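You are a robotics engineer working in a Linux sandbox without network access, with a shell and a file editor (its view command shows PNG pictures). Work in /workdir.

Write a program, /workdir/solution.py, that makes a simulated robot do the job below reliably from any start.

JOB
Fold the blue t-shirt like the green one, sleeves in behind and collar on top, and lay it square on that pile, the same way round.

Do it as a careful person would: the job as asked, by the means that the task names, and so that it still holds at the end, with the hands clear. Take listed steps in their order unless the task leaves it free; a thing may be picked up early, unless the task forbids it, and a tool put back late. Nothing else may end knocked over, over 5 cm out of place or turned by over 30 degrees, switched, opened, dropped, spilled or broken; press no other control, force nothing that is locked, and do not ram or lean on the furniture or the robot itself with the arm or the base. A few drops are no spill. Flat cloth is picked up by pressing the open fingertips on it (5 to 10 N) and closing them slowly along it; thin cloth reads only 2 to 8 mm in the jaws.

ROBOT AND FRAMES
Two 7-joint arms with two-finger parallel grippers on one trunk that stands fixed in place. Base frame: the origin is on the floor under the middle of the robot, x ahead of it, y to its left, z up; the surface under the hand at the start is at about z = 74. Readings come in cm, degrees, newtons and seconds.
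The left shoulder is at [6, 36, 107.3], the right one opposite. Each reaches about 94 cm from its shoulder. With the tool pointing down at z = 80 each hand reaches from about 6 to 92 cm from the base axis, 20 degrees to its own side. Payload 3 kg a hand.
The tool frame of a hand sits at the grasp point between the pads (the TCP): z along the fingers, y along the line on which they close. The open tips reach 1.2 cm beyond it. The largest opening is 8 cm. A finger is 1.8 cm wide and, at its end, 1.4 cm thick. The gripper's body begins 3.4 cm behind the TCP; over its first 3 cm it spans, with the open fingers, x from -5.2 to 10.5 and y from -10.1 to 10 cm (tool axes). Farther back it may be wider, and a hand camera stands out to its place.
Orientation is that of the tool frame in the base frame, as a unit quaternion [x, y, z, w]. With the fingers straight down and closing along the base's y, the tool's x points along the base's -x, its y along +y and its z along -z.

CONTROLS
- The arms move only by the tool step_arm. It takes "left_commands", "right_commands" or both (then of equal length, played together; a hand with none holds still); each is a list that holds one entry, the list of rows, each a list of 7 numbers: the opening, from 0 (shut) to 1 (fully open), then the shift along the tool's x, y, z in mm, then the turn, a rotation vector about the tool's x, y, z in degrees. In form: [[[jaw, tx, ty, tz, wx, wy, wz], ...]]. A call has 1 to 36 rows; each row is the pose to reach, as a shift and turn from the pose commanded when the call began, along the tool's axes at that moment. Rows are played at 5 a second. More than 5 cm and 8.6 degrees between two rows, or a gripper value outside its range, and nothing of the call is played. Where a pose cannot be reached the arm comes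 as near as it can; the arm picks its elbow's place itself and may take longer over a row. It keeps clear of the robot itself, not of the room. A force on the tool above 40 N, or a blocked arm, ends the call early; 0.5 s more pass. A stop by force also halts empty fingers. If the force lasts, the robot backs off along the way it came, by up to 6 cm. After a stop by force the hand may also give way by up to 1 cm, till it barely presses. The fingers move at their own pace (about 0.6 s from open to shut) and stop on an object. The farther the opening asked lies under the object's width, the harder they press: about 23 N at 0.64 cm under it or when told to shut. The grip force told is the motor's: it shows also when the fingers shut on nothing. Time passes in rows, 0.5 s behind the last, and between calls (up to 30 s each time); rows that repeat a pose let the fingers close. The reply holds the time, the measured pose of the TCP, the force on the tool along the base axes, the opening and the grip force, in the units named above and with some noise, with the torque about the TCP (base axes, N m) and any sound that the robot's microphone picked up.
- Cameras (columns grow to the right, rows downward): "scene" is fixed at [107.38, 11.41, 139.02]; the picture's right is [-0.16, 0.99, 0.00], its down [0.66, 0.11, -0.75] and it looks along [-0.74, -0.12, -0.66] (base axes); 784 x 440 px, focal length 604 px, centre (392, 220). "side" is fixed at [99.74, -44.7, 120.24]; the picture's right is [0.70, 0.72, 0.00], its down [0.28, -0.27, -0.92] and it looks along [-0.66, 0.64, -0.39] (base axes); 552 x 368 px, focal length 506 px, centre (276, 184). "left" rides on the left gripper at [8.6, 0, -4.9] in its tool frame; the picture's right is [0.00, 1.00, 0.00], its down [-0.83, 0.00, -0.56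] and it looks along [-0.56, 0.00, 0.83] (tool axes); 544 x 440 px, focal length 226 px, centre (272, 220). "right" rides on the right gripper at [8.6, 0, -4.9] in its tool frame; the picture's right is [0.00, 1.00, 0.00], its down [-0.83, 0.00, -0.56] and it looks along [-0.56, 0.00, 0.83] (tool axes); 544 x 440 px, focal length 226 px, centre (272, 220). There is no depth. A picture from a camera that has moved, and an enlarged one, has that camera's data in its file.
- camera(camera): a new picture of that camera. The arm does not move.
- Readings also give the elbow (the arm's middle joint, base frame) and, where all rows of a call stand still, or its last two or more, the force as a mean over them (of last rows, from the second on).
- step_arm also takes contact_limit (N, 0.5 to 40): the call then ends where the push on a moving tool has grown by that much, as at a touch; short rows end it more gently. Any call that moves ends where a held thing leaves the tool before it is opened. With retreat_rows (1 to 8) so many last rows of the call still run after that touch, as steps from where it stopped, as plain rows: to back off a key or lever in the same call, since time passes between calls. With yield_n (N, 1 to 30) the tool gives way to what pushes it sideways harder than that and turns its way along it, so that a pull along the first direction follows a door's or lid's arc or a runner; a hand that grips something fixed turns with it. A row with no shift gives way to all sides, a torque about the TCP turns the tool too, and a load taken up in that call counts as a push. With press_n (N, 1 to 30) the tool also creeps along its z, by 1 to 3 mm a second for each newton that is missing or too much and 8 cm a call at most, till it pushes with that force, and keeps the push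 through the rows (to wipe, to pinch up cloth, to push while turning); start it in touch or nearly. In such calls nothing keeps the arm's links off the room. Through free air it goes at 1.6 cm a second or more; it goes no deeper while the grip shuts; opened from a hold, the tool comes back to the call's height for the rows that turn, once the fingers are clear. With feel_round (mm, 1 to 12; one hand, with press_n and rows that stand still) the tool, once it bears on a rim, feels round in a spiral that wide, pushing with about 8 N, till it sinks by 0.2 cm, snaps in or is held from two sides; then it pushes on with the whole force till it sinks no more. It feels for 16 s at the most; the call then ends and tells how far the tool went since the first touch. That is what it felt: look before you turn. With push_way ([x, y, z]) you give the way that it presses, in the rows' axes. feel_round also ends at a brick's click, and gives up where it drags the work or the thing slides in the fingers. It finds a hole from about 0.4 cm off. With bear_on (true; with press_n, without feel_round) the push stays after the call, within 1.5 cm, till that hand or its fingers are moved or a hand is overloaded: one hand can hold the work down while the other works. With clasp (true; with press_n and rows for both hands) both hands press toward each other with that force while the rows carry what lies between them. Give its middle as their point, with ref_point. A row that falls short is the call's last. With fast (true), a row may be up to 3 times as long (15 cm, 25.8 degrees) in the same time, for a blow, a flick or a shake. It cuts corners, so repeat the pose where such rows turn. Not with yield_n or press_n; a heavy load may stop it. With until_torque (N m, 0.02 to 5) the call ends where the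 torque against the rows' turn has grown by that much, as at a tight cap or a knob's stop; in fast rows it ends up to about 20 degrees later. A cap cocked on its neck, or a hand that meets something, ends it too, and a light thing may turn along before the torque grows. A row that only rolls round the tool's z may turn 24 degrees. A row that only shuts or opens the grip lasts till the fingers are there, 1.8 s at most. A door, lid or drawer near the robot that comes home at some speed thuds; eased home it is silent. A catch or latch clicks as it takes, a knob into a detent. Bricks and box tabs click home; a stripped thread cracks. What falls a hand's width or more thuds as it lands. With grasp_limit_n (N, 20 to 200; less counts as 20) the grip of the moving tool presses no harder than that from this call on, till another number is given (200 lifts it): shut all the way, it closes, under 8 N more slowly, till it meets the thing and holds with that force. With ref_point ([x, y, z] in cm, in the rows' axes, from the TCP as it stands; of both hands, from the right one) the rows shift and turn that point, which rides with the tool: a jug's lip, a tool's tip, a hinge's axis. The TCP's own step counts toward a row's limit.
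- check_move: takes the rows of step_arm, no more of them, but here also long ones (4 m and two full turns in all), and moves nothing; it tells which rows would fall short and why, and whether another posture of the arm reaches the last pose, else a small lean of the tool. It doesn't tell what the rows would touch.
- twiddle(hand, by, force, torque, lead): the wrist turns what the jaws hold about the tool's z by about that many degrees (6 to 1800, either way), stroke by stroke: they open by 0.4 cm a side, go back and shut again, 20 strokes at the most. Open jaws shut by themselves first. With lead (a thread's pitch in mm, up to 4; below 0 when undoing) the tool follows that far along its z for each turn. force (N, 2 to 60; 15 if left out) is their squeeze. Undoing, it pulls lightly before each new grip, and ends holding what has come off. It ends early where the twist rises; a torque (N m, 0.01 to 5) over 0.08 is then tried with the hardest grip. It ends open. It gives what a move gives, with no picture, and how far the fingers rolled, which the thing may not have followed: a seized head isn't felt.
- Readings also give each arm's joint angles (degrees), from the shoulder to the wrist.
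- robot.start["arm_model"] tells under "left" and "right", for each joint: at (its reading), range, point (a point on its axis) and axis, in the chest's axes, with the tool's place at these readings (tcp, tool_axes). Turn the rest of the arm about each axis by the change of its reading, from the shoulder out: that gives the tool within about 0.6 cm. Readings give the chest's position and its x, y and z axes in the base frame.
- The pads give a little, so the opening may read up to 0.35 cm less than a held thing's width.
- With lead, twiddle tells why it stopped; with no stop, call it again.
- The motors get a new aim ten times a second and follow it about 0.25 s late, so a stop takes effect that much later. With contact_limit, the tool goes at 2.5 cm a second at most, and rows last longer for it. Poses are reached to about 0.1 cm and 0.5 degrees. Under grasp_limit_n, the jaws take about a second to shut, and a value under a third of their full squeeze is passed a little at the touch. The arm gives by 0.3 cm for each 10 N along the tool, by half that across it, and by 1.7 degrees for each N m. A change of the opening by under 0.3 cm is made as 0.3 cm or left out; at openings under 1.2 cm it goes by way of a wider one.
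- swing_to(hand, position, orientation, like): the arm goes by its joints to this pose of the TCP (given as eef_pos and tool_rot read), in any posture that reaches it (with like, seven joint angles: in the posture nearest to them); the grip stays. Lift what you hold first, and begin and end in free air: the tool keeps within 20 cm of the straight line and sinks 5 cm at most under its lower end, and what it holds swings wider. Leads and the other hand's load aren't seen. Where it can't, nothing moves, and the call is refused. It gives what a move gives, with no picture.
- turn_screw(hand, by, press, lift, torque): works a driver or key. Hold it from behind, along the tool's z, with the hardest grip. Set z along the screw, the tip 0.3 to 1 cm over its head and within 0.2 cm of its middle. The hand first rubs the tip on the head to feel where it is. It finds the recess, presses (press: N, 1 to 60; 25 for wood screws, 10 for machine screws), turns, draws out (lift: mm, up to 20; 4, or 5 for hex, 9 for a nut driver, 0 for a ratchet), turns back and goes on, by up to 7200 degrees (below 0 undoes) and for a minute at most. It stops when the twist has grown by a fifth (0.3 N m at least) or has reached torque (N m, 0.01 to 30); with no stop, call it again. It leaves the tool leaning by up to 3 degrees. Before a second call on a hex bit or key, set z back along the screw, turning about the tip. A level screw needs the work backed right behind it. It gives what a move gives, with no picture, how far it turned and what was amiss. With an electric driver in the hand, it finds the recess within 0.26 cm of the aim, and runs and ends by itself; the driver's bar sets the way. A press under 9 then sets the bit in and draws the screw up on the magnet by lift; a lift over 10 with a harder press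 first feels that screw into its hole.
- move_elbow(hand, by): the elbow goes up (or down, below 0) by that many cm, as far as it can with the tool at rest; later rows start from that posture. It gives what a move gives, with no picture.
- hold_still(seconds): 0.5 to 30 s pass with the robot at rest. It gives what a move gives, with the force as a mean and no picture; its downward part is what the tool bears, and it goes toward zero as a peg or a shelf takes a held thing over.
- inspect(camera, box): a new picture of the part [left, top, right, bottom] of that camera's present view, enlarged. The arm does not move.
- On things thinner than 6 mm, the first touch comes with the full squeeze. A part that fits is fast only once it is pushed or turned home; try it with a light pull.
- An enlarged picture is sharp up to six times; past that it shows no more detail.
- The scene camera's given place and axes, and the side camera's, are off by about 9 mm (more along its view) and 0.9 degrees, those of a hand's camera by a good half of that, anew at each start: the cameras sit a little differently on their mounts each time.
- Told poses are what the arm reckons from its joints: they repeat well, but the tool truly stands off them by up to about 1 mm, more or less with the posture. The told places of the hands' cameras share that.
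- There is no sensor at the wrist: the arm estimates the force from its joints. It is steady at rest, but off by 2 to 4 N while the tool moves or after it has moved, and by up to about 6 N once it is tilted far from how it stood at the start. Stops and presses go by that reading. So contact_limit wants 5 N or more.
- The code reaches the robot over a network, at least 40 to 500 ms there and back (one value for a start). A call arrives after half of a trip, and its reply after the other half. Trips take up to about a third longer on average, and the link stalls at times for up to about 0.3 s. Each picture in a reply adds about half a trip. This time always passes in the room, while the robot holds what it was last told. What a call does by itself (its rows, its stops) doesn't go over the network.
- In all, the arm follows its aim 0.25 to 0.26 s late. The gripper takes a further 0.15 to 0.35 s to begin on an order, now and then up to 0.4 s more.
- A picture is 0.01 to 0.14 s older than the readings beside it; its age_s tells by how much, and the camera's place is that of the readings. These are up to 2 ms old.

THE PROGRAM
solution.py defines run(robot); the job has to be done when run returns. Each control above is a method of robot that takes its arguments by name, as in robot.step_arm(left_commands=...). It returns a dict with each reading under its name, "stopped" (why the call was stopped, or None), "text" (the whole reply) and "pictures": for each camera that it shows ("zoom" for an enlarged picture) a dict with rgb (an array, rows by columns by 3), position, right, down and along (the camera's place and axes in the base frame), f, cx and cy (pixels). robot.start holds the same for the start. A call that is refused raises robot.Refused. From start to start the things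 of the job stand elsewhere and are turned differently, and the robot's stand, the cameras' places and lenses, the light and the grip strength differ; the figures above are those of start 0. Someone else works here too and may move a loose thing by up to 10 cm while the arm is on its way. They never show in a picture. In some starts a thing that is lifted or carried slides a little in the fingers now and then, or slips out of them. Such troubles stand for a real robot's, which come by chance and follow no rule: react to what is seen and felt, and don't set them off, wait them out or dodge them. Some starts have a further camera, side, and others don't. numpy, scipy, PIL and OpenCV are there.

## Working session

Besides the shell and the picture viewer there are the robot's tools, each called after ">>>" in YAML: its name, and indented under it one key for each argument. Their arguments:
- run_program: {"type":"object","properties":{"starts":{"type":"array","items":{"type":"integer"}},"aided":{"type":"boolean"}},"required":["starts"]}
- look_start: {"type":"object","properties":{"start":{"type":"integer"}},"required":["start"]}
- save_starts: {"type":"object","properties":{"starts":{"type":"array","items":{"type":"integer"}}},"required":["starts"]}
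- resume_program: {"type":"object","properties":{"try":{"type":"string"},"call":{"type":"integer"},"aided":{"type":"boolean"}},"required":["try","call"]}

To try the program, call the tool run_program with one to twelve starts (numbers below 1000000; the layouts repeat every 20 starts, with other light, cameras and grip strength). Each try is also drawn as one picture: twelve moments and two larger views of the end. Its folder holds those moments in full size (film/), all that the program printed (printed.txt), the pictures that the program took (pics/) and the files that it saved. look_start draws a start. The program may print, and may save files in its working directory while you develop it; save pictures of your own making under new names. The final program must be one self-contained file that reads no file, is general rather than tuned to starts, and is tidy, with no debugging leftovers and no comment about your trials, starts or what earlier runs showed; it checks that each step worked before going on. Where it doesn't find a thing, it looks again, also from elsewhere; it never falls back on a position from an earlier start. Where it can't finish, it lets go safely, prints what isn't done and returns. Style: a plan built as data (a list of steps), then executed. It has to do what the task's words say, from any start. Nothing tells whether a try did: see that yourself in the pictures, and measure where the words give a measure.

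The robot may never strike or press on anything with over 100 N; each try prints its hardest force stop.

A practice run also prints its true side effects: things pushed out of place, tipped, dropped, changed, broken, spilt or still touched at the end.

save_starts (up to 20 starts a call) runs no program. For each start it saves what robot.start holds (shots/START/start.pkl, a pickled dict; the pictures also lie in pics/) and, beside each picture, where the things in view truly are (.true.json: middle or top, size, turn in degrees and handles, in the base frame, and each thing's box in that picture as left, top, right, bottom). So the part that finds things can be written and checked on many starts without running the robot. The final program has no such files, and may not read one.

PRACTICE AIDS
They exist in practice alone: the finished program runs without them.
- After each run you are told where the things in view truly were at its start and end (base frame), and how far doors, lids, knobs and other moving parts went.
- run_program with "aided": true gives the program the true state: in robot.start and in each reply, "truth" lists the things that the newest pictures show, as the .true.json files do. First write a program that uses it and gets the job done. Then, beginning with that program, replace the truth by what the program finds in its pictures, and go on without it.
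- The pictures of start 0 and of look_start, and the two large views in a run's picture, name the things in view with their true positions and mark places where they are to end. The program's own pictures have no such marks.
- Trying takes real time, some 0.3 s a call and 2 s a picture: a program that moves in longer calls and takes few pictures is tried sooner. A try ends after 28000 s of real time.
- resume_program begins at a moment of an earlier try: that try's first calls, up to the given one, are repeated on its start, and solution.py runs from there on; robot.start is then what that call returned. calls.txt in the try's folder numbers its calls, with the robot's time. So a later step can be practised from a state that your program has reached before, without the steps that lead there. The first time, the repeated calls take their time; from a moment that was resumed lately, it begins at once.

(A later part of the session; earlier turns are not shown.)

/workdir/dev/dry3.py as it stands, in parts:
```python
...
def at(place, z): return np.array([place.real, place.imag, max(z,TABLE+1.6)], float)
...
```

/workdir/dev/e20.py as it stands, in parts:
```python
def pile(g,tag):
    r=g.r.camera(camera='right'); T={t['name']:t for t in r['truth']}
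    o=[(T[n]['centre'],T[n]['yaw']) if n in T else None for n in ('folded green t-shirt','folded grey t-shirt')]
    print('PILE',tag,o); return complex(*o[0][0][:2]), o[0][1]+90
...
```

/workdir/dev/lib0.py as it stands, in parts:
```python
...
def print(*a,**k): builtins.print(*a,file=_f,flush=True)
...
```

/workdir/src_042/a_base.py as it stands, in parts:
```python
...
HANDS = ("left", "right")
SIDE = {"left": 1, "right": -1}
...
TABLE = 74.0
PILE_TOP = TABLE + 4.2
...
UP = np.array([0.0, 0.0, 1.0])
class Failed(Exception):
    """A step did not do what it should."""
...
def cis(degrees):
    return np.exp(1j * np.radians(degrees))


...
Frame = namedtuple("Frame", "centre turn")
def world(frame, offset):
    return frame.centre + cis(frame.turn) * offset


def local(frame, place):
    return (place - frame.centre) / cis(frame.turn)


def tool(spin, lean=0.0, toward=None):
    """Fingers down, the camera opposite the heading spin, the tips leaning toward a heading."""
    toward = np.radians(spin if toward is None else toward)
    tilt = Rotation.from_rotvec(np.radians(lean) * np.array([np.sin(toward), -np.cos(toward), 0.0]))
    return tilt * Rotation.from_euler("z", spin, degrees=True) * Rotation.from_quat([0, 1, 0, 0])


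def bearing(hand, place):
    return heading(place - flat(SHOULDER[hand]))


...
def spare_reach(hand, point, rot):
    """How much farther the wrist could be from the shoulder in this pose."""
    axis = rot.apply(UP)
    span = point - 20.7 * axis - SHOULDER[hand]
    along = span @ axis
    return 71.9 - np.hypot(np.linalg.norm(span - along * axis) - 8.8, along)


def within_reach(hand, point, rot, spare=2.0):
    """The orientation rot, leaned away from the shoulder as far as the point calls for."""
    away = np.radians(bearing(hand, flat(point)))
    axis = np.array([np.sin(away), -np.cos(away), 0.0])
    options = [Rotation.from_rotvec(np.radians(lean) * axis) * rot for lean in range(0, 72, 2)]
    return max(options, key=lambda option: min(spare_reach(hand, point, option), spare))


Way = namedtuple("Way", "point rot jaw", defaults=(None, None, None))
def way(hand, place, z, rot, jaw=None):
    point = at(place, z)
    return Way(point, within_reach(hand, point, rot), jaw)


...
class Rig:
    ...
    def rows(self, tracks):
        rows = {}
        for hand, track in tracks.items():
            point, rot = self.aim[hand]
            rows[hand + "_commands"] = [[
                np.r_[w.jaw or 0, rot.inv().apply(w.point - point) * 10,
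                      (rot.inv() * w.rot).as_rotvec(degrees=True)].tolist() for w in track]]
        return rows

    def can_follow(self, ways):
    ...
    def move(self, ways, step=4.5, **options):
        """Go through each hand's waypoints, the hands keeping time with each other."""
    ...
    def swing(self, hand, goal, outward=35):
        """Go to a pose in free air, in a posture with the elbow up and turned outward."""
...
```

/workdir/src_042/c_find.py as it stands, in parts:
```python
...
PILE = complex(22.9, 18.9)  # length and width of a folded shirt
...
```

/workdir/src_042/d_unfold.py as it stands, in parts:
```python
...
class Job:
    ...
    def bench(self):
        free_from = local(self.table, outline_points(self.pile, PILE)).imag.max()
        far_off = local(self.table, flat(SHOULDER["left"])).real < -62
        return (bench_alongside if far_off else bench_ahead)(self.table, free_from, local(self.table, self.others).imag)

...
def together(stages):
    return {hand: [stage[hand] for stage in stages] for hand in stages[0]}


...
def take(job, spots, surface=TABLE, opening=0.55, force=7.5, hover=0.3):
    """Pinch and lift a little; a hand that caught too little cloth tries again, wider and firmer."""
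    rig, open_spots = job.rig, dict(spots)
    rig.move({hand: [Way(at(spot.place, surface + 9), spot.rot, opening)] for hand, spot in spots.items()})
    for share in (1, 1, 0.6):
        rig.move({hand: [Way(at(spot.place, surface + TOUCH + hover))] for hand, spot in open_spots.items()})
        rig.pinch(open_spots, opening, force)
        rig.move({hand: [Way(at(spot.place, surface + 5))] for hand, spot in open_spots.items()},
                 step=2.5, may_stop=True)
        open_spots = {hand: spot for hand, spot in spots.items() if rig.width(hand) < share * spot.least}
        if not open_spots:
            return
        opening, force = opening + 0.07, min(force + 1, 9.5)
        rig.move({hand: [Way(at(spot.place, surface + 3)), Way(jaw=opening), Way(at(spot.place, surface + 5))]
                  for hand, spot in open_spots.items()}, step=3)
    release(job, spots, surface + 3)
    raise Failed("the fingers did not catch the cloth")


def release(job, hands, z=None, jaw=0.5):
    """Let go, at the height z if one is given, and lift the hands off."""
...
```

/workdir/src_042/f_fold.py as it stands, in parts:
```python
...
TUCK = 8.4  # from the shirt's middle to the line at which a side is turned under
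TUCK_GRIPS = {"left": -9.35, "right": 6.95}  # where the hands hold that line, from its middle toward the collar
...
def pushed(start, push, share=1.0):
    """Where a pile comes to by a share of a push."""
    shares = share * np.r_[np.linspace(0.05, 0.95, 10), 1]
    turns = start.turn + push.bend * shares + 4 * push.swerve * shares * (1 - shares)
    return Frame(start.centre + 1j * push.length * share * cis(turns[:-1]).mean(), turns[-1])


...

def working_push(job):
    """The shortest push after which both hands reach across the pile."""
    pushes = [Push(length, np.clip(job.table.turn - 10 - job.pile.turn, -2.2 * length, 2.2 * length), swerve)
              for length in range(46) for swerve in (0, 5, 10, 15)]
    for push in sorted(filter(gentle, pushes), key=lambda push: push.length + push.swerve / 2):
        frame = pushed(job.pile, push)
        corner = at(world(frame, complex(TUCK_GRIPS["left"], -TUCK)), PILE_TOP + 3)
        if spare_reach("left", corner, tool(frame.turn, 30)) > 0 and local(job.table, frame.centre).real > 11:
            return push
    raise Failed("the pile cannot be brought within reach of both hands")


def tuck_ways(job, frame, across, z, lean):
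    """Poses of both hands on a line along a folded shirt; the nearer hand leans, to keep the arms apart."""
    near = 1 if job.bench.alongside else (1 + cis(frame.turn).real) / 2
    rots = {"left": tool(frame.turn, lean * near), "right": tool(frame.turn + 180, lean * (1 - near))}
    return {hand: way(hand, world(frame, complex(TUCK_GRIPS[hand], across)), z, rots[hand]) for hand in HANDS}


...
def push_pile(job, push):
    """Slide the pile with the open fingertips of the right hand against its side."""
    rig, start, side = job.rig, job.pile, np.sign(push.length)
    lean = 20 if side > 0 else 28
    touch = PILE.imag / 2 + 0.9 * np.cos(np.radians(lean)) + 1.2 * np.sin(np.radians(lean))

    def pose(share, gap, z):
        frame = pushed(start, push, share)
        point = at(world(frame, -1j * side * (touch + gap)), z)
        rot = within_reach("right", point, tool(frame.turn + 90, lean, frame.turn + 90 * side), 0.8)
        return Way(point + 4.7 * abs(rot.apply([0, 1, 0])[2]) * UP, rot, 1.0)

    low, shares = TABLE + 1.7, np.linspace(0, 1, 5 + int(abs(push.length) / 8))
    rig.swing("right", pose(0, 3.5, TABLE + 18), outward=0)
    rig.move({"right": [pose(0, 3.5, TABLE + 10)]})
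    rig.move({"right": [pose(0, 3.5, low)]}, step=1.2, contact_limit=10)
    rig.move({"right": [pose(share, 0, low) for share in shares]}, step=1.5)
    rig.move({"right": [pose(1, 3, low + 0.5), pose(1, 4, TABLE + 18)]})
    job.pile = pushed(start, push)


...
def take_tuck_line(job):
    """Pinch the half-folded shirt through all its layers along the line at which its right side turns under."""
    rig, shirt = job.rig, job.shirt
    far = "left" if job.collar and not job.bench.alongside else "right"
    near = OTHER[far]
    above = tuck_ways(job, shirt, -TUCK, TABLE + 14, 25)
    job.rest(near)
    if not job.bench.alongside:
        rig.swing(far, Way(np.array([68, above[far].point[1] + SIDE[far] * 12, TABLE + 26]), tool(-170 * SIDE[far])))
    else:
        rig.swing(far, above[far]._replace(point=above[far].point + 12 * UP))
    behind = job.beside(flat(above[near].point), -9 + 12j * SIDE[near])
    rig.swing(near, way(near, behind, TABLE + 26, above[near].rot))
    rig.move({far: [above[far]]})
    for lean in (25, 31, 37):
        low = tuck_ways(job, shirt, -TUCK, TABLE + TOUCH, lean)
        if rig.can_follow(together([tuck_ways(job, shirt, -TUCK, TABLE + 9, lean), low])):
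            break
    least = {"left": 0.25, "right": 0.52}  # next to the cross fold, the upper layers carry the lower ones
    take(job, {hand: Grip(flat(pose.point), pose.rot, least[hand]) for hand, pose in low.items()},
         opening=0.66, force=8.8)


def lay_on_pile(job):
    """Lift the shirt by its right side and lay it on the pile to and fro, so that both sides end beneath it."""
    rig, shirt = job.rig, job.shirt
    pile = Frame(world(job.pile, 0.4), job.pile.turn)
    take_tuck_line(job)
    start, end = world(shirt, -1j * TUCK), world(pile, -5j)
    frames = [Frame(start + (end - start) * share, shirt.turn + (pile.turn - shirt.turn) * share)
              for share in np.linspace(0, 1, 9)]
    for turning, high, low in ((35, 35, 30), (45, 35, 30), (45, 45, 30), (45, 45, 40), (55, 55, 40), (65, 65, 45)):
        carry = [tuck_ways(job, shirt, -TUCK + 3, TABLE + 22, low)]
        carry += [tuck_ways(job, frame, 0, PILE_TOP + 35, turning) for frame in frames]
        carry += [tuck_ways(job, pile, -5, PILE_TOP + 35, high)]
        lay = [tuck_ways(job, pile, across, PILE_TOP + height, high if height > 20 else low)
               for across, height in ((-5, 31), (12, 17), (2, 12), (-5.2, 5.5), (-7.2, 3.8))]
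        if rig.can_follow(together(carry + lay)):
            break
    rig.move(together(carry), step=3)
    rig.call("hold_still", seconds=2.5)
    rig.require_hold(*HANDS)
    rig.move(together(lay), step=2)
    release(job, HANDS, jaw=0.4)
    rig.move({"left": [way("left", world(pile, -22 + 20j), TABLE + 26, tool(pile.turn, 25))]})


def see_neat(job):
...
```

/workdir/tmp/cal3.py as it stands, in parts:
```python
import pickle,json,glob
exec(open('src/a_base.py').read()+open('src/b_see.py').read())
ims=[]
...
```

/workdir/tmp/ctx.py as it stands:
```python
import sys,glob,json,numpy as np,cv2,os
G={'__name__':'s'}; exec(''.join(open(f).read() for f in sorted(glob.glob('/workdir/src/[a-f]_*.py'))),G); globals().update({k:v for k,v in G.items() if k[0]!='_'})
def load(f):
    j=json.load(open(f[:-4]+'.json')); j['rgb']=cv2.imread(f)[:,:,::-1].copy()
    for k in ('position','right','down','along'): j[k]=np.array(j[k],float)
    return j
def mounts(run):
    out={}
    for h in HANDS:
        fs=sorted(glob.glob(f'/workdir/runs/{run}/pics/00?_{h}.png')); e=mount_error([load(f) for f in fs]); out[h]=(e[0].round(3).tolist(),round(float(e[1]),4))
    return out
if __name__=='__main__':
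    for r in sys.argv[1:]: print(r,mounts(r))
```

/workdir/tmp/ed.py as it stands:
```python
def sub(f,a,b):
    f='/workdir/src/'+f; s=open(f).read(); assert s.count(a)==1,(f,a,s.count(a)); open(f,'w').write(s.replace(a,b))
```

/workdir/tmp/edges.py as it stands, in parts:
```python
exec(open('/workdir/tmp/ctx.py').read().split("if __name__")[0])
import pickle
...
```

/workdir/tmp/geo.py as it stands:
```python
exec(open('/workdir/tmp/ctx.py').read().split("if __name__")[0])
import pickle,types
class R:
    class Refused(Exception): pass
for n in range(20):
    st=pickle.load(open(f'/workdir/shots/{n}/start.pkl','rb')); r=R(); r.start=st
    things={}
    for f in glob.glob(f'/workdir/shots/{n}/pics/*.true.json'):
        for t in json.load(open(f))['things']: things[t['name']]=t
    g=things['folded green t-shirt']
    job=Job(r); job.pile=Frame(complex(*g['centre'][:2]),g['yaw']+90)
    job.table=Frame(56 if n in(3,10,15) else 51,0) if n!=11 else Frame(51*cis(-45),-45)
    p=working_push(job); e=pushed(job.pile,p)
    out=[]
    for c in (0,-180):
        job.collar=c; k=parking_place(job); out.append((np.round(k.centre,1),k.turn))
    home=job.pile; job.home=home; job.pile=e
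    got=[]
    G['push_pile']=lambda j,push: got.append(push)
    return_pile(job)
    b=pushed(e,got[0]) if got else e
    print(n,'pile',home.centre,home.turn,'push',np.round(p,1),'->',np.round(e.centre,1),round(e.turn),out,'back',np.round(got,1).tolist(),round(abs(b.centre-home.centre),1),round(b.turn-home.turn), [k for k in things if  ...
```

```bash
cd /workdir && cat > tmp/e44.py <<'EOF'
import sys; sys.path.insert(0,'/workdir/tmp')
from ed import sub
sub('a_base.py','''            point, rot = self.aim[hand]
            rows[hand + "_commands"] = [[
                np.r_[w.jaw or 0, rot.inv().apply(w.point - point) * 10,
                      (rot.inv() * w.rot).as_rotvec(degrees=True)].tolist() for w in track]]
        return rows
''','''            point, rot = self.aim[hand]
            turns = unwound([rot.inv() * w.rot for w in track])
            rows[hand + "_commands"] = [[np.r_[w.jaw or 0, rot.inv().apply(w.point - point) * 10, turn].tolist()
                                         for w, turn in zip(track, turns)]]
        return rows
''')
sub('a_base.py','''def bearing(hand, place):''','''def unwound(rots):
    """The rotation vectors of a series of rotations, without a jump at half a turn."""
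    turns = [np.zeros(3)]
    for rot in rots:
        short = rot.as_rotvec(degrees=True)
        long = short * (1 - 360 / max(np.linalg.norm(short), 1))
        turns.append(min(short, long, key=lambda turn: np.linalg.norm(turn - turns[-1])))
    return turns[1:]


def bearing(hand, place):''')
sub('f_fold.py','''def tuck_ways(job, frame, across, z, lean):
    """Poses of both hands on a line along a folded shirt; the nearer hand leans, to keep the arms apart."""
    near = 1 if job.bench.alongside else (1 + cis(frame.turn).real) / 2
    rots = {"left": tool(frame.turn, lean * near), "right": tool(frame.turn + 180, lean * (1 - near))}
    return {hand: way(hand, world(frame, complex(TUCK_GRIPS[hand], across)), z, rots[hand]) for hand in HANDS}
''','''def tuck_ways(job, frame, across, z, lean, apart=0):
    """Poses of both hands on a line along a folded shirt.

    To keep the arms clear of each other, the nearer hand leans back, and each leans out to its side by apart.
    """
    near = 1 if job.bench.alongside else (1 + cis(frame.turn).real) / 2
    rots = {"left": tool(frame.turn, lean * near), "right": tool(frame.turn + 180, lean * (1 - near))}
    tilt = {hand: tool(0, apart, job.table.turn - 90 * SIDE[hand]) * tool(0).inv() for hand in HANDS}
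    return {hand: way(hand, world(frame, complex(TUCK_GRIPS[hand], across)), z, tilt[hand] * rots[hand])
            for hand in HANDS}
''')
sub('f_fold.py','''    pile = Frame(world(job.pile, 0.4), job.pile.turn)
''','''    pile = Frame(world(job.pile, -0.1 if job.collar else 0.4), job.pile.turn)
''')
sub('f_fold.py','''    for turning, high, low in ((35, 35, 30), (45, 35, 30), (45, 45, 30), (45, 45, 40), (55, 55, 40), (65, 65, 45)):
        carry = [tuck_ways(job, shirt, -TUCK + 3, TABLE + 22, low)]
        carry += [tuck_ways(job, frame, 0, PILE_TOP + 35, turning) for frame in frames]
        carry += [tuck_ways(job, pile, -5, PILE_TOP + 35, high)]
        lay = [tuck_ways(job, pile, across, PILE_TOP + height, high if height > 20 else low)
               for across, height in ((-5, 31), (12, 17), (2, 12), (-5.2, 5.5), (-7.2, 3.8))]
''','''    for high, low, apart in ((35, 30, 0), (35, 30, 14), (45, 30, 14), (55, 40, 14), (55, 40, 0), (65, 45, 0)):
        carry = [tuck_ways(job, shirt, -TUCK + 3, TABLE + 22, low)]
        carry += [tuck_ways(job, frame, 0, PILE_TOP + 35, high, apart) for frame in frames]
        lay = [tuck_ways(job, pile, across, PILE_TOP + height, high if height > 20 else low, apart * (height > 15))
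               for across, height in ((-4.3, 31), (12.7, 17), (2.5, 12), (-5.2, 5.5), (-7.5, 3.8))]
''')
sub('f_fold.py','''world(pile, -5j)''','''world(pile, -4.3j)''')
EOF
python3 tmp/e44.py; grep -n "release(job, HANDS, jaw=0.4)" src/f_fold.py; cat tmp/edges.py | head -60; cat tmp/sum.py
```

```text
76:    release(job, HANDS, jaw=0.4)
167:    release(job, HANDS, jaw=0.4)
exec(open('/workdir/tmp/ctx.py').read().split("if __name__")[0])
import pickle
out=[]
for pat in sys.argv[1:]:
  for run in sorted(glob.glob(f'/workdir/runs/{pat}_start*')):
    n=int(run.split('start')[-1]); table=Frame(51*cis(-45),-45) if n%20==11 else Frame(51,0)
    fs=sorted(glob.glob(run+'/pics/*zoom.png'),key=lambda f:int(os.path.basename(f).split('_')[0]))
    pile=None; half=None; prev=None
    for f in fs:
        p=load(f); z=PILE_TOP
        d=p['along']+p['right']*(p['rgb'].shape[1]/2-p['cx'])/p['f']+p['down']*(p['rgb'].shape[0]/2-p['cy'])/p['f']
        c=flat(p['position']+d*(z-p['position'][2])/d[2])
        m=colours(p['rgb'][::4,::4])
        if pile is not None and prev=='pile':
            pl=Plan(p,table,pile.centre,PILE_TOP+1.5,(20,22))
            if pl.sample(pl.shirt,[pile.centre])[0]>0.5 and pl.area(pl.print)>25 and pl.area(pl.shirt)<480:
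                places=pl.places[pl.shirt]; box=fit_box(places,pile.turn); o=local(pile,places)
                e=np.r_[np.percentile(o.real,[.3,99.7]),np.percentile(o.imag,[.3,99.7])]-np.array([-PILE.real,PILE.real,-PILE.imag,PILE.imag])/2
                print(os.path.basename(run),'half',half,'pile',np.round(pile.centre,1),pile.turn,'fold,collar,right,left',e.round(1),'turn %.1f'%(box.frame.turn-pile.turn),'box',np.round(local(pile,box.frame.centre),1),'%.1fx%.1f'%(box.length,box.width),'print %.1f'%local(box.frame,pl.places[pl.print]).imag.mean(),'pleat %.1f'%pleats(pl,box),fold_faults(pl,pile)); out.append(np.r_[e,box.frame.turn-pile.turn])
        prev=None
        if m['green'].mean()>0.03:
            q=find_pile(Plan(p,table,c,PILE_TOP-0.2,(24,26)))
            if q is not None and abs(q.centre-c)<14: pile=q; prev='pile'
        if prev is None and m['print'].sum()>20:
            pl=Plan(p,table,c,TABLE+.7,(26,32))
            if 600<pl.area(pl.shirt)<1000:
                hs=[t for t in (0,-180,-135) if find_half(pl,t) is not None]
                if hs: half=hs[0]
out=np.array(out); print('mean',out.mean(0).round(2),'sd',out.std(0).round(2),len(out))
import re,sys,glob
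for d in sorted(glob.glob(f'/workdir/runs/{sys.argv[1]}_start*'),key=lambda d:int(d.split('start')[-1])):
    out=[];pic=''
    for l in open(d+'/log.txt'):
        t=l[1:6].strip()
        if ' PLAN ' in l: pic=l.split('PLAN')[1].split()[0]
        if 'step_ take<' in l:
            name=re.search(r'take<(\w+)',l).group(1)
            out.append({'take_tip':'t','lay_by_shoulders':'S','lay_by_hem':'M','fold_in_half':'H','take_tuck_line':'P'}.get(name,name)+'/'.join(h+w[1:] for h,w in re.findall(r'([lr]):\[[^ ]*?w([\d.]+)',l)))
        if 'LINE' in l: out.append('>%.0f'%float(l.split()[-1]))
        if 'FAILED' in l: out.append('FAIL('+' '.join(l.split('FAILED')[1].split()[1:])[:70]+')')
        if 'release<lay_toward' in l: out.append('TOWARD')
        if 'SEE' in l:
            n=l.split('SEE')[1].split()[0]
            if n=='fit_lay': out.append(f'[fit{pic} {l.split()[-1][:-1]}]')
            elif n in('find_hem','find_body','find_half'): out.append(f'[{n[5:]}{pic}{"-" if "None" in l else "+"}]')
            elif n=='fold_faults': out.append(f'[neat{pic} {l.split("fold_faults")[1].strip()}]')
            elif n=='retreat': out.append(f'->{l.split()[-1]} @{t}'+('\n   ' if l.split()[-1]=='1' else ''))
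        if 'Traceback' in l or 'END' in l: out.append(l.strip()[:25])
    print(d.split('/')[-1],' '.join(out))
```

```bash
cd /workdir && grep -n "push_pile\|see_home\|FAILED" runs/042_start89/log.txt | cut -c1-260; python3 tmp/geo.py 2>&1 | cut -c1-200
```

```text
120:[ 1428] FAILED see_corners<run<run the shirt does not lie flat enough to tell its corners
236:[ 2376] 424s swing swing<push_pile<fetch_pile r:[65.4,-62.3,92.1]F[0,0,1]w8.01q[-51,32,26,100,8,54,-107] 
237:[ 2377] 425s step_ push_pile<fetch_pile<run r:[65.3,-62.3,83.8]F[1,-1,0]w8.01q[-49,40,24,101,6,47,-108] 
238:[ 2381] 429s step_ push_pile<fetch_pile<run r:[65.2,-62.4,75.6]F[0,0,1]w8.01q[-46,49,20,98,6,41,-110] 
239:[ 2389] 435s step_ push_pile<fetch_pile<run r:[73.6,-31.9,75.5]F[0,-1,2]w8.01q[-20,52,23,96,3,33,-88] 
240:[ 2391] 437s step_ push_pile<fetch_pile<run r:[72.9,-35.9,91.8]F[1,0,0]w8.01q[-28,33,28,101,7,47,-89] 
292:[ 2777] 511s swing swing<push_pile<return_pile r:[77.0,-7.9,92.5]F[-1,-1,2]w8.01q[33,62,-12,45,-13,84,-53] 
293:[ 2778] 512s step_ push_pile<return_pile<run r:[77.0,-8.0,84.5]F[-1,1,2]w8.01q[33,67,-12,47,-13,77,-51] 
294:[ 2781] 516s step_ push_pile<return_pile<run r:[76.9,-8.2,76.2]F[-1,-1,1]w8.01q[32,74,-12,46,-13,70,-47] 
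295:[ 2797] 519s step_ push_pile<return_pile<run r:[76.1,-18.7,76.3]F[-1,1,2]w8.01q[28,66,-15,61,-12,68,-54] stopped in row 11 (right hand): the force on the tool passed its limit at 40 N (the readings are from after the stop); the commanded pose is now the me
296:[ 2797] FAILED push_pile<return_pile<run the arm was stopped: stopped in row 11 (right hand): the force on the tool passed its limit at 40 N (the readings are from after the stop); the commanded pose is now the measured one
304:[ 2809] 532s swing swing<push_pile<return_pile r:[77.0,-8.0,92.4]F[0,0,1]w4.80q[32,62,-11,45,-14,84,-53] 
305:[ 2809] 533s step_ swing<push_pile<return_pile r:[77.0,-7.9,92.4]F[0,0,1]w8.01q[32,62,-11,45,-14,84,-53] 
306:[ 2810] 535s step_ push_pile<return_pile<run r:[77.0,-8.0,84.3]F[0,1,1]w8.01q[32,67,-10,47,-14,78,-50] 
307:[ 2813] 539s step_ push_pile<return_pile<run r:[76.9,-8.0,76.3]F[0,0,1]w8.01q[32,74,-10,45,-15,70,-47] 
308:[ 2845] 544s step_ push_pile<return_pile<run r:[72.5,-38.3,75.7]F[-2,2,2]w8.01q[18,54,-18,88,-14,52,-58] 
309:[ 2848] 546s step_ push_pile<return_pile<run r:[73.7,-34.5,92.0]F[-1,0,2]w8.01q[23,40,-19,85,-14,68,-61] 
310:[ 2850] 549s swing swing<look<see_home r:[60.4,-48.7,112.0]F[-1,1,0]w8.01q[-28,6,17,102,-4,82,-10] 
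311:[ 2851] PIC p026 look<see_home<run
0 pile (67.4-37j) -6.0 push [11. -4.  0.] -> (68.9-26.1j) -10 [(np.complex128(65.5+5.9j), 0), (np.complex128(65.5+5.9j), -180)] back [[-11.0, 4.0, -0.0]] 0.0 0 []
1 pile (69.9-35.4j) 24.0 push [ 12.  -26.4   0. ] -> (67.7-23.7j) -2 [(np.complex128(65.5+8.3j), 0), (np.complex128(65.5+8.3j), -180)] back [[-12.0, 26.4, -0.0]] 0.0 0 ['wooden peg', 'tub']
2 pile (69.6-34.8j) 3.0 push [ 10. -13.   0.] -> (70.2-24.8j) -10 [(np.complex128(65.5+7.2j), 0), (np.complex128(65.5+7.2j), -180)] back [[-10.0, 13.0, 0.0]] 0.0 0 ['wooden peg', 'tub']
3 pile (73.4-36.4j) 8.0 push [ 14. -18.   0.] -> (73.6-22.5j) -10 [(np.complex128(70.5+9.5j), 0), (np.complex128(69+9.5j), -180)] back [[-14.0, 18.0, 0.0]] 0.0 0 ['tub']
4 pile (69.4-30j) -10.0 push [5. 0. 0.] -> (70.3-25.1j) -10 [(np.complex128(65.5+6.9j), 0), (np.complex128(65.5+6.9j), -180)] back [[-5.0, 0.0, 0.0]] 0.0 0 []
5 pile (66.4-16.7j) -2.0 push [ 0. -0.  0.] -> (66.4-16.7j) -2 [(np.complex128(65.5+15.3j), 0), (np.complex128(65.5+15.3j), -180)] back [] 0.0 0 []
6 pile (69.8-34.1j) 7.0 push [  9. -17.   0.] -> (70-25.1j) -10 [(np.complex128(65.5+6.9j), 0), (np.complex128(65.5+6.9j), -180)] back [[-9.0, 17.0, -0.0]] 0.0 0 ['tub']
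7 pile (69.6-36.1j) 8.0 push [ 11. -18.   0.] -> (69.8-25.1j) -10 [(np.complex128(65.5+6.9j), 0), (np.complex128(65.5+6.9j), -180)] back [[-11.0, 18.0, 0.0]] 0.0 0 ['wooden peg']
8 pile (71.2-30.7j) -11.0 push [7. 1. 0.] -> (72.5-23.8j) -10 [(np.complex128(65.5+8.2j), 0), (np.complex128(65.5+8.2j), -180)] back [[-7.0, -1.0, 0.0]] 0.0 0 ['tub']
9 pile (68.8-48.3j) -16.0 push [27.  6.  0.] -> (74.9-22j) -10 [(np.complex128(65.5+10j), 0), (np.complex128(65.5+10j), -180)] back [[-27.0, -6.0, 0.0]] 0.0 0 ['tub']
10 pile (73.4-30.9j) 4.0 push [  8. -14.   0.] -> (73.8-22.9j) -10 [(np.complex128(70.5+9.1j), 0), (np.complex128(69+9.1j), -180)] back [[-8.0, 14.0, -0.0]] 0.0 0 []
11 pile (21.7-77.9j) -29.0 push [ 34. -26.   5.] -> (42.7-51.6j) -55 [(np.complex128(58.5-33.4j), -135), (np.complex128(58.5-33.4j), -135)] back [[-34.0, 28.1, 2.9]] 0.2 2 []
12 pile (68.9-34.9j) -24.0 push [12. 14.  0.] -> (72.4-23.5j) -10 [(np.complex128(65.5+8.5j), 0), (np.complex128(65.5+8.5j), -180)] back [[-12.0, -14.0, 0.0]] 0.0 0 []
13 pile (70.1-36.2j) -12.0 push [13.  2.  0.] -> (72.6-23.4j) -10 [(np.complex128(65.5+8.6j), 0), (np.complex128(65.5+8.6j), -180)] back [[-13.0, -2.0, 0.0]] 0.0 0 []
14 pile (70.7-34.8j) -1.0 push [11. -9.  0.] -> (71.8-23.9j) -10 [(np.complex128(65.5+8.1j), 0), (np.complex128(65.5+8.1j), -180)] back [[-11.0, 9.0, 0.0]] 0.0 0 []
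15 pile (72.8-34.4j) 0.0 push [ 12. -10.   0.] -> (73.8-22.5j) -10 [(np.complex128(70.5+9.5j), 0), (np.complex128(69+9.5j), -180)] back [[-12.0, 10.0, 0.0]] 0.0 0 []
16 pile (69.8-43.5j) 10.0 push [ 18. -20.   0.] -> (69.8-25.6j) -10 [(np.complex128(65.5+6.4j), 0), (np.complex128(65.5+6.4j), -180)] back [[-18.0, 20.0, 0.0]] 0.0 0 []
17 pile (65.8-22.6j) -3.0 push [ 0. -0.  0.] -> (65.8-22.6j) -3 [(np.complex128(65.5+9.4j), 0), (np.complex128(65.5+9.4j), -180)] back [] 0.0 0 ['wooden peg']
18 pile (68.8-36.2j) 15.0 push [ 11.  -24.2   0. ] -> (68.2-25.3j) -9 [(np.complex128(65.5+6.7j), 0), (np.complex128(65.5+6.7j), -180)] back [[-11.0, 24.2, -0.0]] 0.0 0 ['wooden peg']
19 pile (68.9-44.9j) 21.0 push [ 18. -31.   0.] -> (67.2-27.2j) -10 [(np.complex128(65.5+4.8j), 0), (np.complex128(65.5+4.8j), -180)] back [[-18.0, 31.0, -0.0]] 0.0 0 ['tub', 'wooden peg']
```

```bash
cd /workdir && cat > tmp/e45.py <<'EOF'
import sys; sys.path.insert(0,'/workdir/tmp')
from ed import sub
sub('f_fold.py','''def working_push(job):
    """The shortest push after which both hands reach across the pile."""
    pushes = [Push(length, np.clip(job.table.turn - 10 - job.pile.turn, -2.2 * length, 2.2 * length), swerve)
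              for length in range(46) for swerve in (0, 5, 10, 15)]
    for push in sorted(filter(gentle, pushes), key=lambda push: push.length + push.swerve / 2):
        frame = pushed(job.pile, push)
        corner = at(world(frame, complex(TUCK_GRIPS["left"], -TUCK)), PILE_TOP + 3)
        if spare_reach("left", corner, tool(frame.turn, 30)) > 0 and local(job.table, frame.centre).real > 11:
            return push
    raise Failed("the pile cannot be brought within reach of both hands")
''','''def pushing_pose(pile, side, gap=0.0, z=TABLE + 1.7):
    """The open fingertips beside the pile, ready to push it to its left (side 1) or its right (side -1)."""
    lean = 20 if side > 0 else 27
    touch = PILE.imag / 2 + 0.9 * np.cos(np.radians(lean)) + 1.2 * np.sin(np.radians(lean))
    return at(world(pile, -1j * side * (touch + gap)), z), tool(pile.turn + 90, lean, pile.turn + 90 * side)


def working_push(job):
    """A short push after which both hands reach across the pile, and the right one well round it."""
    options = []
    for length in range(46):
        bend = np.clip(job.table.turn - 10 - job.pile.turn, -2.2 * length, 2.2 * length)
        for push in filter(gentle, (Push(length, bend, swerve) for swerve in (0, 5, 10, 15))):
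            frame = pushed(job.pile, push)
            corner = at(world(frame, complex(TUCK_GRIPS["left"], -TUCK)), PILE_TOP + 3)
            if spare_reach("left", corner, tool(frame.turn, 30)) > 0 and local(job.table, frame.centre).real > 11:
                stretch = max(2.5 - spare_reach("right", *pushing_pose(frame, -1)), 0)
                options.append((length + push.swerve / 2 + 3 * stretch * (length > 10), push))
    if not options:
        raise Failed("the pile cannot be brought within reach of both hands")
    return min(options)[1]
''')
sub('f_fold.py','''    rig, start, side = job.rig, job.pile, np.sign(push.length)
    lean = 20 if side > 0 else 28
    touch = PILE.imag / 2 + 0.9 * np.cos(np.radians(lean)) + 1.2 * np.sin(np.radians(lean))

    def pose(share, gap, z):
        frame = pushed(start, push, share)
        point = at(world(frame, -1j * side * (touch + gap)), z)
        rot = within_reach("right", point, tool(frame.turn + 90, lean, frame.turn + 90 * side), 0.8)
        return Way(point + 4.7 * abs(rot.apply([0, 1, 0])[2]) * UP, rot, 1.0)

    low, shares = TABLE + 1.7, np.linspace(0, 1, 5 + int(abs(push.length) / 8))
    rig.swing("right", pose(0, 3.5, TABLE + 18), outward=0)
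    rig.move({"right": [pose(0, 3.5, TABLE + 10)]})
    rig.move({"right": [pose(0, 3.5, low)]}, step=1.2, contact_limit=10)
    rig.move({"right": [pose(share, 0, low) for share in shares]}, step=1.5)
    rig.move({"right": [pose(1, 3, low + 0.5), pose(1, 4, TABLE + 18)]})
''','''    rig, start = job.rig, job.pile

    def pose(share, gap, height=1.7):
        point, rot = pushing_pose(pushed(start, push, share), np.sign(push.length), gap, TABLE + height)
        rot = within_reach("right", point, rot, 0.5)
        return Way(point + 4.7 * abs(rot.apply([0, 1, 0])[2]) * UP, rot, 1.0)

    shares = np.linspace(0, 1, 5 + int(abs(push.length) / 4))
    rig.swing("right", pose(0, 3.5, 18), outward=0)
    rig.move({"right": [pose(0, 3.5, 10)]})
    rig.move({"right": [pose(0, 3.5)]}, step=1.2, contact_limit=10)
    rig.move({"right": [pose(0, 1.2)] + [pose(share, 0) for share in shares]}, step=1.5)
    rig.move({"right": [pose(1, 3, 2.2), pose(1, 4, 18)]})
''')
sub('f_fold.py','''    rig.move(together(lay), step=2)
    release(job, HANDS, jaw=0.4)
''','''    rig.move(together(lay), step=2)
    slip_off = tuck_ways(job, pile, -8.7, PILE_TOP + 3.8, low)
    rig.move({hand: [Way(jaw=0.2), pose._replace(jaw=0.4)] for hand, pose in slip_off.items()}, step=0.5)
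    release(job, HANDS, jaw=0.4)
''')
sub('f_fold.py','''opening=0.66, force=8.8)''','''opening=0.66, force=8.8, hover=0.7)''')
sub('d_unfold.py','''        opening, force = opening + 0.07, min(force + 1, 9.5)
''','''        opening, force, hover = opening + 0.07, min(force + 1, 9.5), hover + 0.6
''')
EOF
python3 tmp/e45.py; cat tmp/ctx.py; cat >> tmp/geo.py <<'EOF'
    print('      spare right at gap 0, 1.2, 3.5',[round(spare_reach('right',*pushing_pose(e,-1,g)),1) for g in (0,1.2,3.5)])
EOF
python3 tmp/geo.py 2>&1 | sed 's/np.complex128//g' | cut -c1-150
```

```text
import sys,glob,json,numpy as np,cv2,os
G={'__name__':'s'}; exec(''.join(open(f).read() for f in sorted(glob.glob('/workdir/src/[a-f]_*.py'))),G); globals().update({k:v for k,v in G.items() if k[0]!='_'})
def load(f):
    j=json.load(open(f[:-4]+'.json')); j['rgb']=cv2.imread(f)[:,:,::-1].copy()
    for k in ('position','right','down','along'): j[k]=np.array(j[k],float)
    return j
def mounts(run):
    out={}
    for h in HANDS:
        fs=sorted(glob.glob(f'/workdir/runs/{run}/pics/00?_{h}.png')); e=mount_error([load(f) for f in fs]); out[h]=(e[0].round(3).tolist(),round(float(e[1]),4))
    return out
if __name__=='__main__':
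    for r in sys.argv[1:]: print(r,mounts(r))
0 pile (67.4-37j) -6.0 push [11. -4.  0.] -> (68.9-26.1j) -10 [((65.5+5.9j), 0), ((65.5+5.9j), -180)] back [[-11.0, 4.0, -0.0]] 0.0 0 []
      spare right at gap 0, 1.2, 3.5 [np.float64(6.7), np.float64(6.0), np.float64(4.7)]
1 pile (69.9-35.4j) 24.0 push [ 12.  -26.4   0. ] -> (67.7-23.7j) -2 [((65.5+8.3j), 0), ((65.5+8.3j), -180)] back [[-12.0, 26.4, -0.0]] 0.0 0 ['wooden
      spare right at gap 0, 1.2, 3.5 [np.float64(9.0), np.float64(8.4), np.float64(7.2)]
2 pile (69.6-34.8j) 3.0 push [ 10. -13.   0.] -> (70.2-24.8j) -10 [((65.5+7.2j), 0), ((65.5+7.2j), -180)] back [[-10.0, 13.0, 0.0]] 0.0 0 ['wooden peg
      spare right at gap 0, 1.2, 3.5 [np.float64(5.0), np.float64(4.3), np.float64(3.0)]
3 pile (73.4-36.4j) 8.0 push [ 14. -18.   0.] -> (73.6-22.5j) -10 [((70.5+9.5j), 0), ((69+9.5j), -180)] back [[-14.0, 18.0, 0.0]] 0.0 0 ['tub']
      spare right at gap 0, 1.2, 3.5 [np.float64(0.9), np.float64(0.2), np.float64(-1.1)]
4 pile (69.4-30j) -10.0 push [5. 0. 0.] -> (70.3-25.1j) -10 [((65.5+6.9j), 0), ((65.5+6.9j), -180)] back [[-5.0, 0.0, 0.0]] 0.0 0 []
      spare right at gap 0, 1.2, 3.5 [np.float64(5.0), np.float64(4.4), np.float64(3.0)]
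5 pile (66.4-16.7j) -2.0 push [ 0. -0.  0.] -> (66.4-16.7j) -2 [((65.5+15.3j), 0), ((65.5+15.3j), -180)] back [] 0.0 0 []
      spare right at gap 0, 1.2, 3.5 [np.float64(6.7), np.float64(6.0), np.float64(4.7)]
6 pile (69.8-34.1j) 7.0 push [  9. -17.   0.] -> (70-25.1j) -10 [((65.5+6.9j), 0), ((65.5+6.9j), -180)] back [[-9.0, 17.0, -0.0]] 0.0 0 ['tub']
      spare right at gap 0, 1.2, 3.5 [np.float64(5.3), np.float64(4.6), np.float64(3.3)]
7 pile (69.6-36.1j) 8.0 push [ 11. -18.   0.] -> (69.8-25.1j) -10 [((65.5+6.9j), 0), ((65.5+6.9j), -180)] back [[-11.0, 18.0, 0.0]] 0.0 0 ['wooden peg
      spare right at gap 0, 1.2, 3.5 [np.float64(5.5), np.float64(4.8), np.float64(3.5)]
8 pile (71.2-30.7j) -11.0 push [7. 1. 0.] -> (72.5-23.8j) -10 [((65.5+8.2j), 0), ((65.5+8.2j), -180)] back [[-7.0, -1.0, 0.0]] 0.0 0 ['tub']
      spare right at gap 0, 1.2, 3.5 [np.float64(2.5), np.float64(1.9), np.float64(0.5)]
9 pile (68.8-48.3j) -16.0 push [24.  6. 10.] -> (71.4-24.5j) -10 [((65.5+7.5j), 0), ((65.5+7.5j), -180)] back [[-24.0, -2.1, 5.2]] 0.5 4 ['tub']
      spare right at gap 0, 1.2, 3.5 [np.float64(3.8), np.float64(3.1), np.float64(1.7)]
10 pile (73.4-30.9j) 4.0 push [  8. -14.   0.] -> (73.8-22.9j) -10 [((70.5+9.1j), 0), ((69+9.1j), -180)] back [[-8.0, 14.0, -0.0]] 0.0 0 []
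      spare right at gap 0, 1.2, 3.5 [np.float64(1.0), np.float64(0.3), np.float64(-1.1)]
11 pile (21.7-77.9j) -29.0 push [ 34. -26.   5.] -> (42.7-51.6j) -55 [((58.5-33.4j), -135), ((58.5-33.4j), -135)] back [[-34.0, 28.1, 2.9]] 0.2 2 []
      spare right at gap 0, 1.2, 3.5 [np.float64(25.6), np.float64(24.7), np.float64(22.9)]
12 pile (68.9-34.9j) -24.0 push [12. 14.  0.] -> (72.4-23.5j) -10 [((65.5+8.5j), 0), ((65.5+8.5j), -180)] back [[-12.0, -14.0, 0.0]] 0.0 0 []
      spare right at gap 0, 1.2, 3.5 [np.float64(2.5), np.float64(1.8), np.float64(0.4)]
13 pile (70.1-36.2j) -12.0 push [13.  2.  0.] -> (72.6-23.4j) -10 [((65.5+8.6j), 0), ((65.5+8.6j), -180)] back [[-13.0, -2.0, 0.0]] 0.0 0 []
      spare right at gap 0, 1.2, 3.5 [np.float64(2.3), np.float64(1.6), np.float64(0.3)]
14 pile (70.7-34.8j) -1.0 push [11. -9.  0.] -> (71.8-23.9j) -10 [((65.5+8.1j), 0), ((65.5+8.1j), -180)] back [[-11.0, 9.0, 0.0]] 0.0 0 []
      spare right at gap 0, 1.2, 3.5 [np.float64(3.2), np.float64(2.5), np.float64(1.2)]
15 pile (72.8-34.4j) 0.0 push [ 12. -10.   0.] -> (73.8-22.5j) -10 [((70.5+9.5j), 0), ((69+9.5j), -180)] back [[-12.0, 10.0, 0.0]] 0.0 0 []
      spare right at gap 0, 1.2, 3.5 [np.float64(0.8), np.float64(0.1), np.float64(-1.3)]
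16 pile (69.8-43.5j) 10.0 push [ 18. -20.   0.] -> (69.8-25.6j) -10 [((65.5+6.4j), 0), ((65.5+6.4j), -180)] back [[-18.0, 20.0, 0.0]] 0.0 0 []
      spare right at gap 0, 1.2, 3.5 [np.float64(5.7), np.float64(5.0), np.float64(3.7)]
17 pile (65.8-22.6j) -3.0 push [ 0. -0.  0.] -> (65.8-22.6j) -3 [((65.5+9.4j), 0), ((65.5+9.4j), -180)] back [] 0.0 0 ['wooden peg']
      spare right at gap 0, 1.2, 3.5 [np.float64(9.9), np.float64(9.3), np.float64(8.0)]
18 pile (68.8-36.2j) 15.0 push [ 11.  -24.2   0. ] -> (68.2-25.3j) -9 [((65.5+6.7j), 0), ((65.5+6.7j), -180)] back [[-11.0, 24.2, -0.0]] 0.0 0 ['woode
      spare right at gap 0, 1.2, 3.5 [np.float64(7.2), np.float64(6.5), np.float64(5.2)]
19 pile (68.9-44.9j) 21.0 push [ 18. -31.   0.] -> (67.2-27.2j) -10 [((65.5+4.8j), 0), ((65.5+4.8j), -180)] back [[-18.0, 31.0, -0.0]] 0.0 0 ['tub', '
      spare right at gap 0, 1.2, 3.5 [np.float64(8.7), np.float64(8.0), np.float64(6.7)]
```

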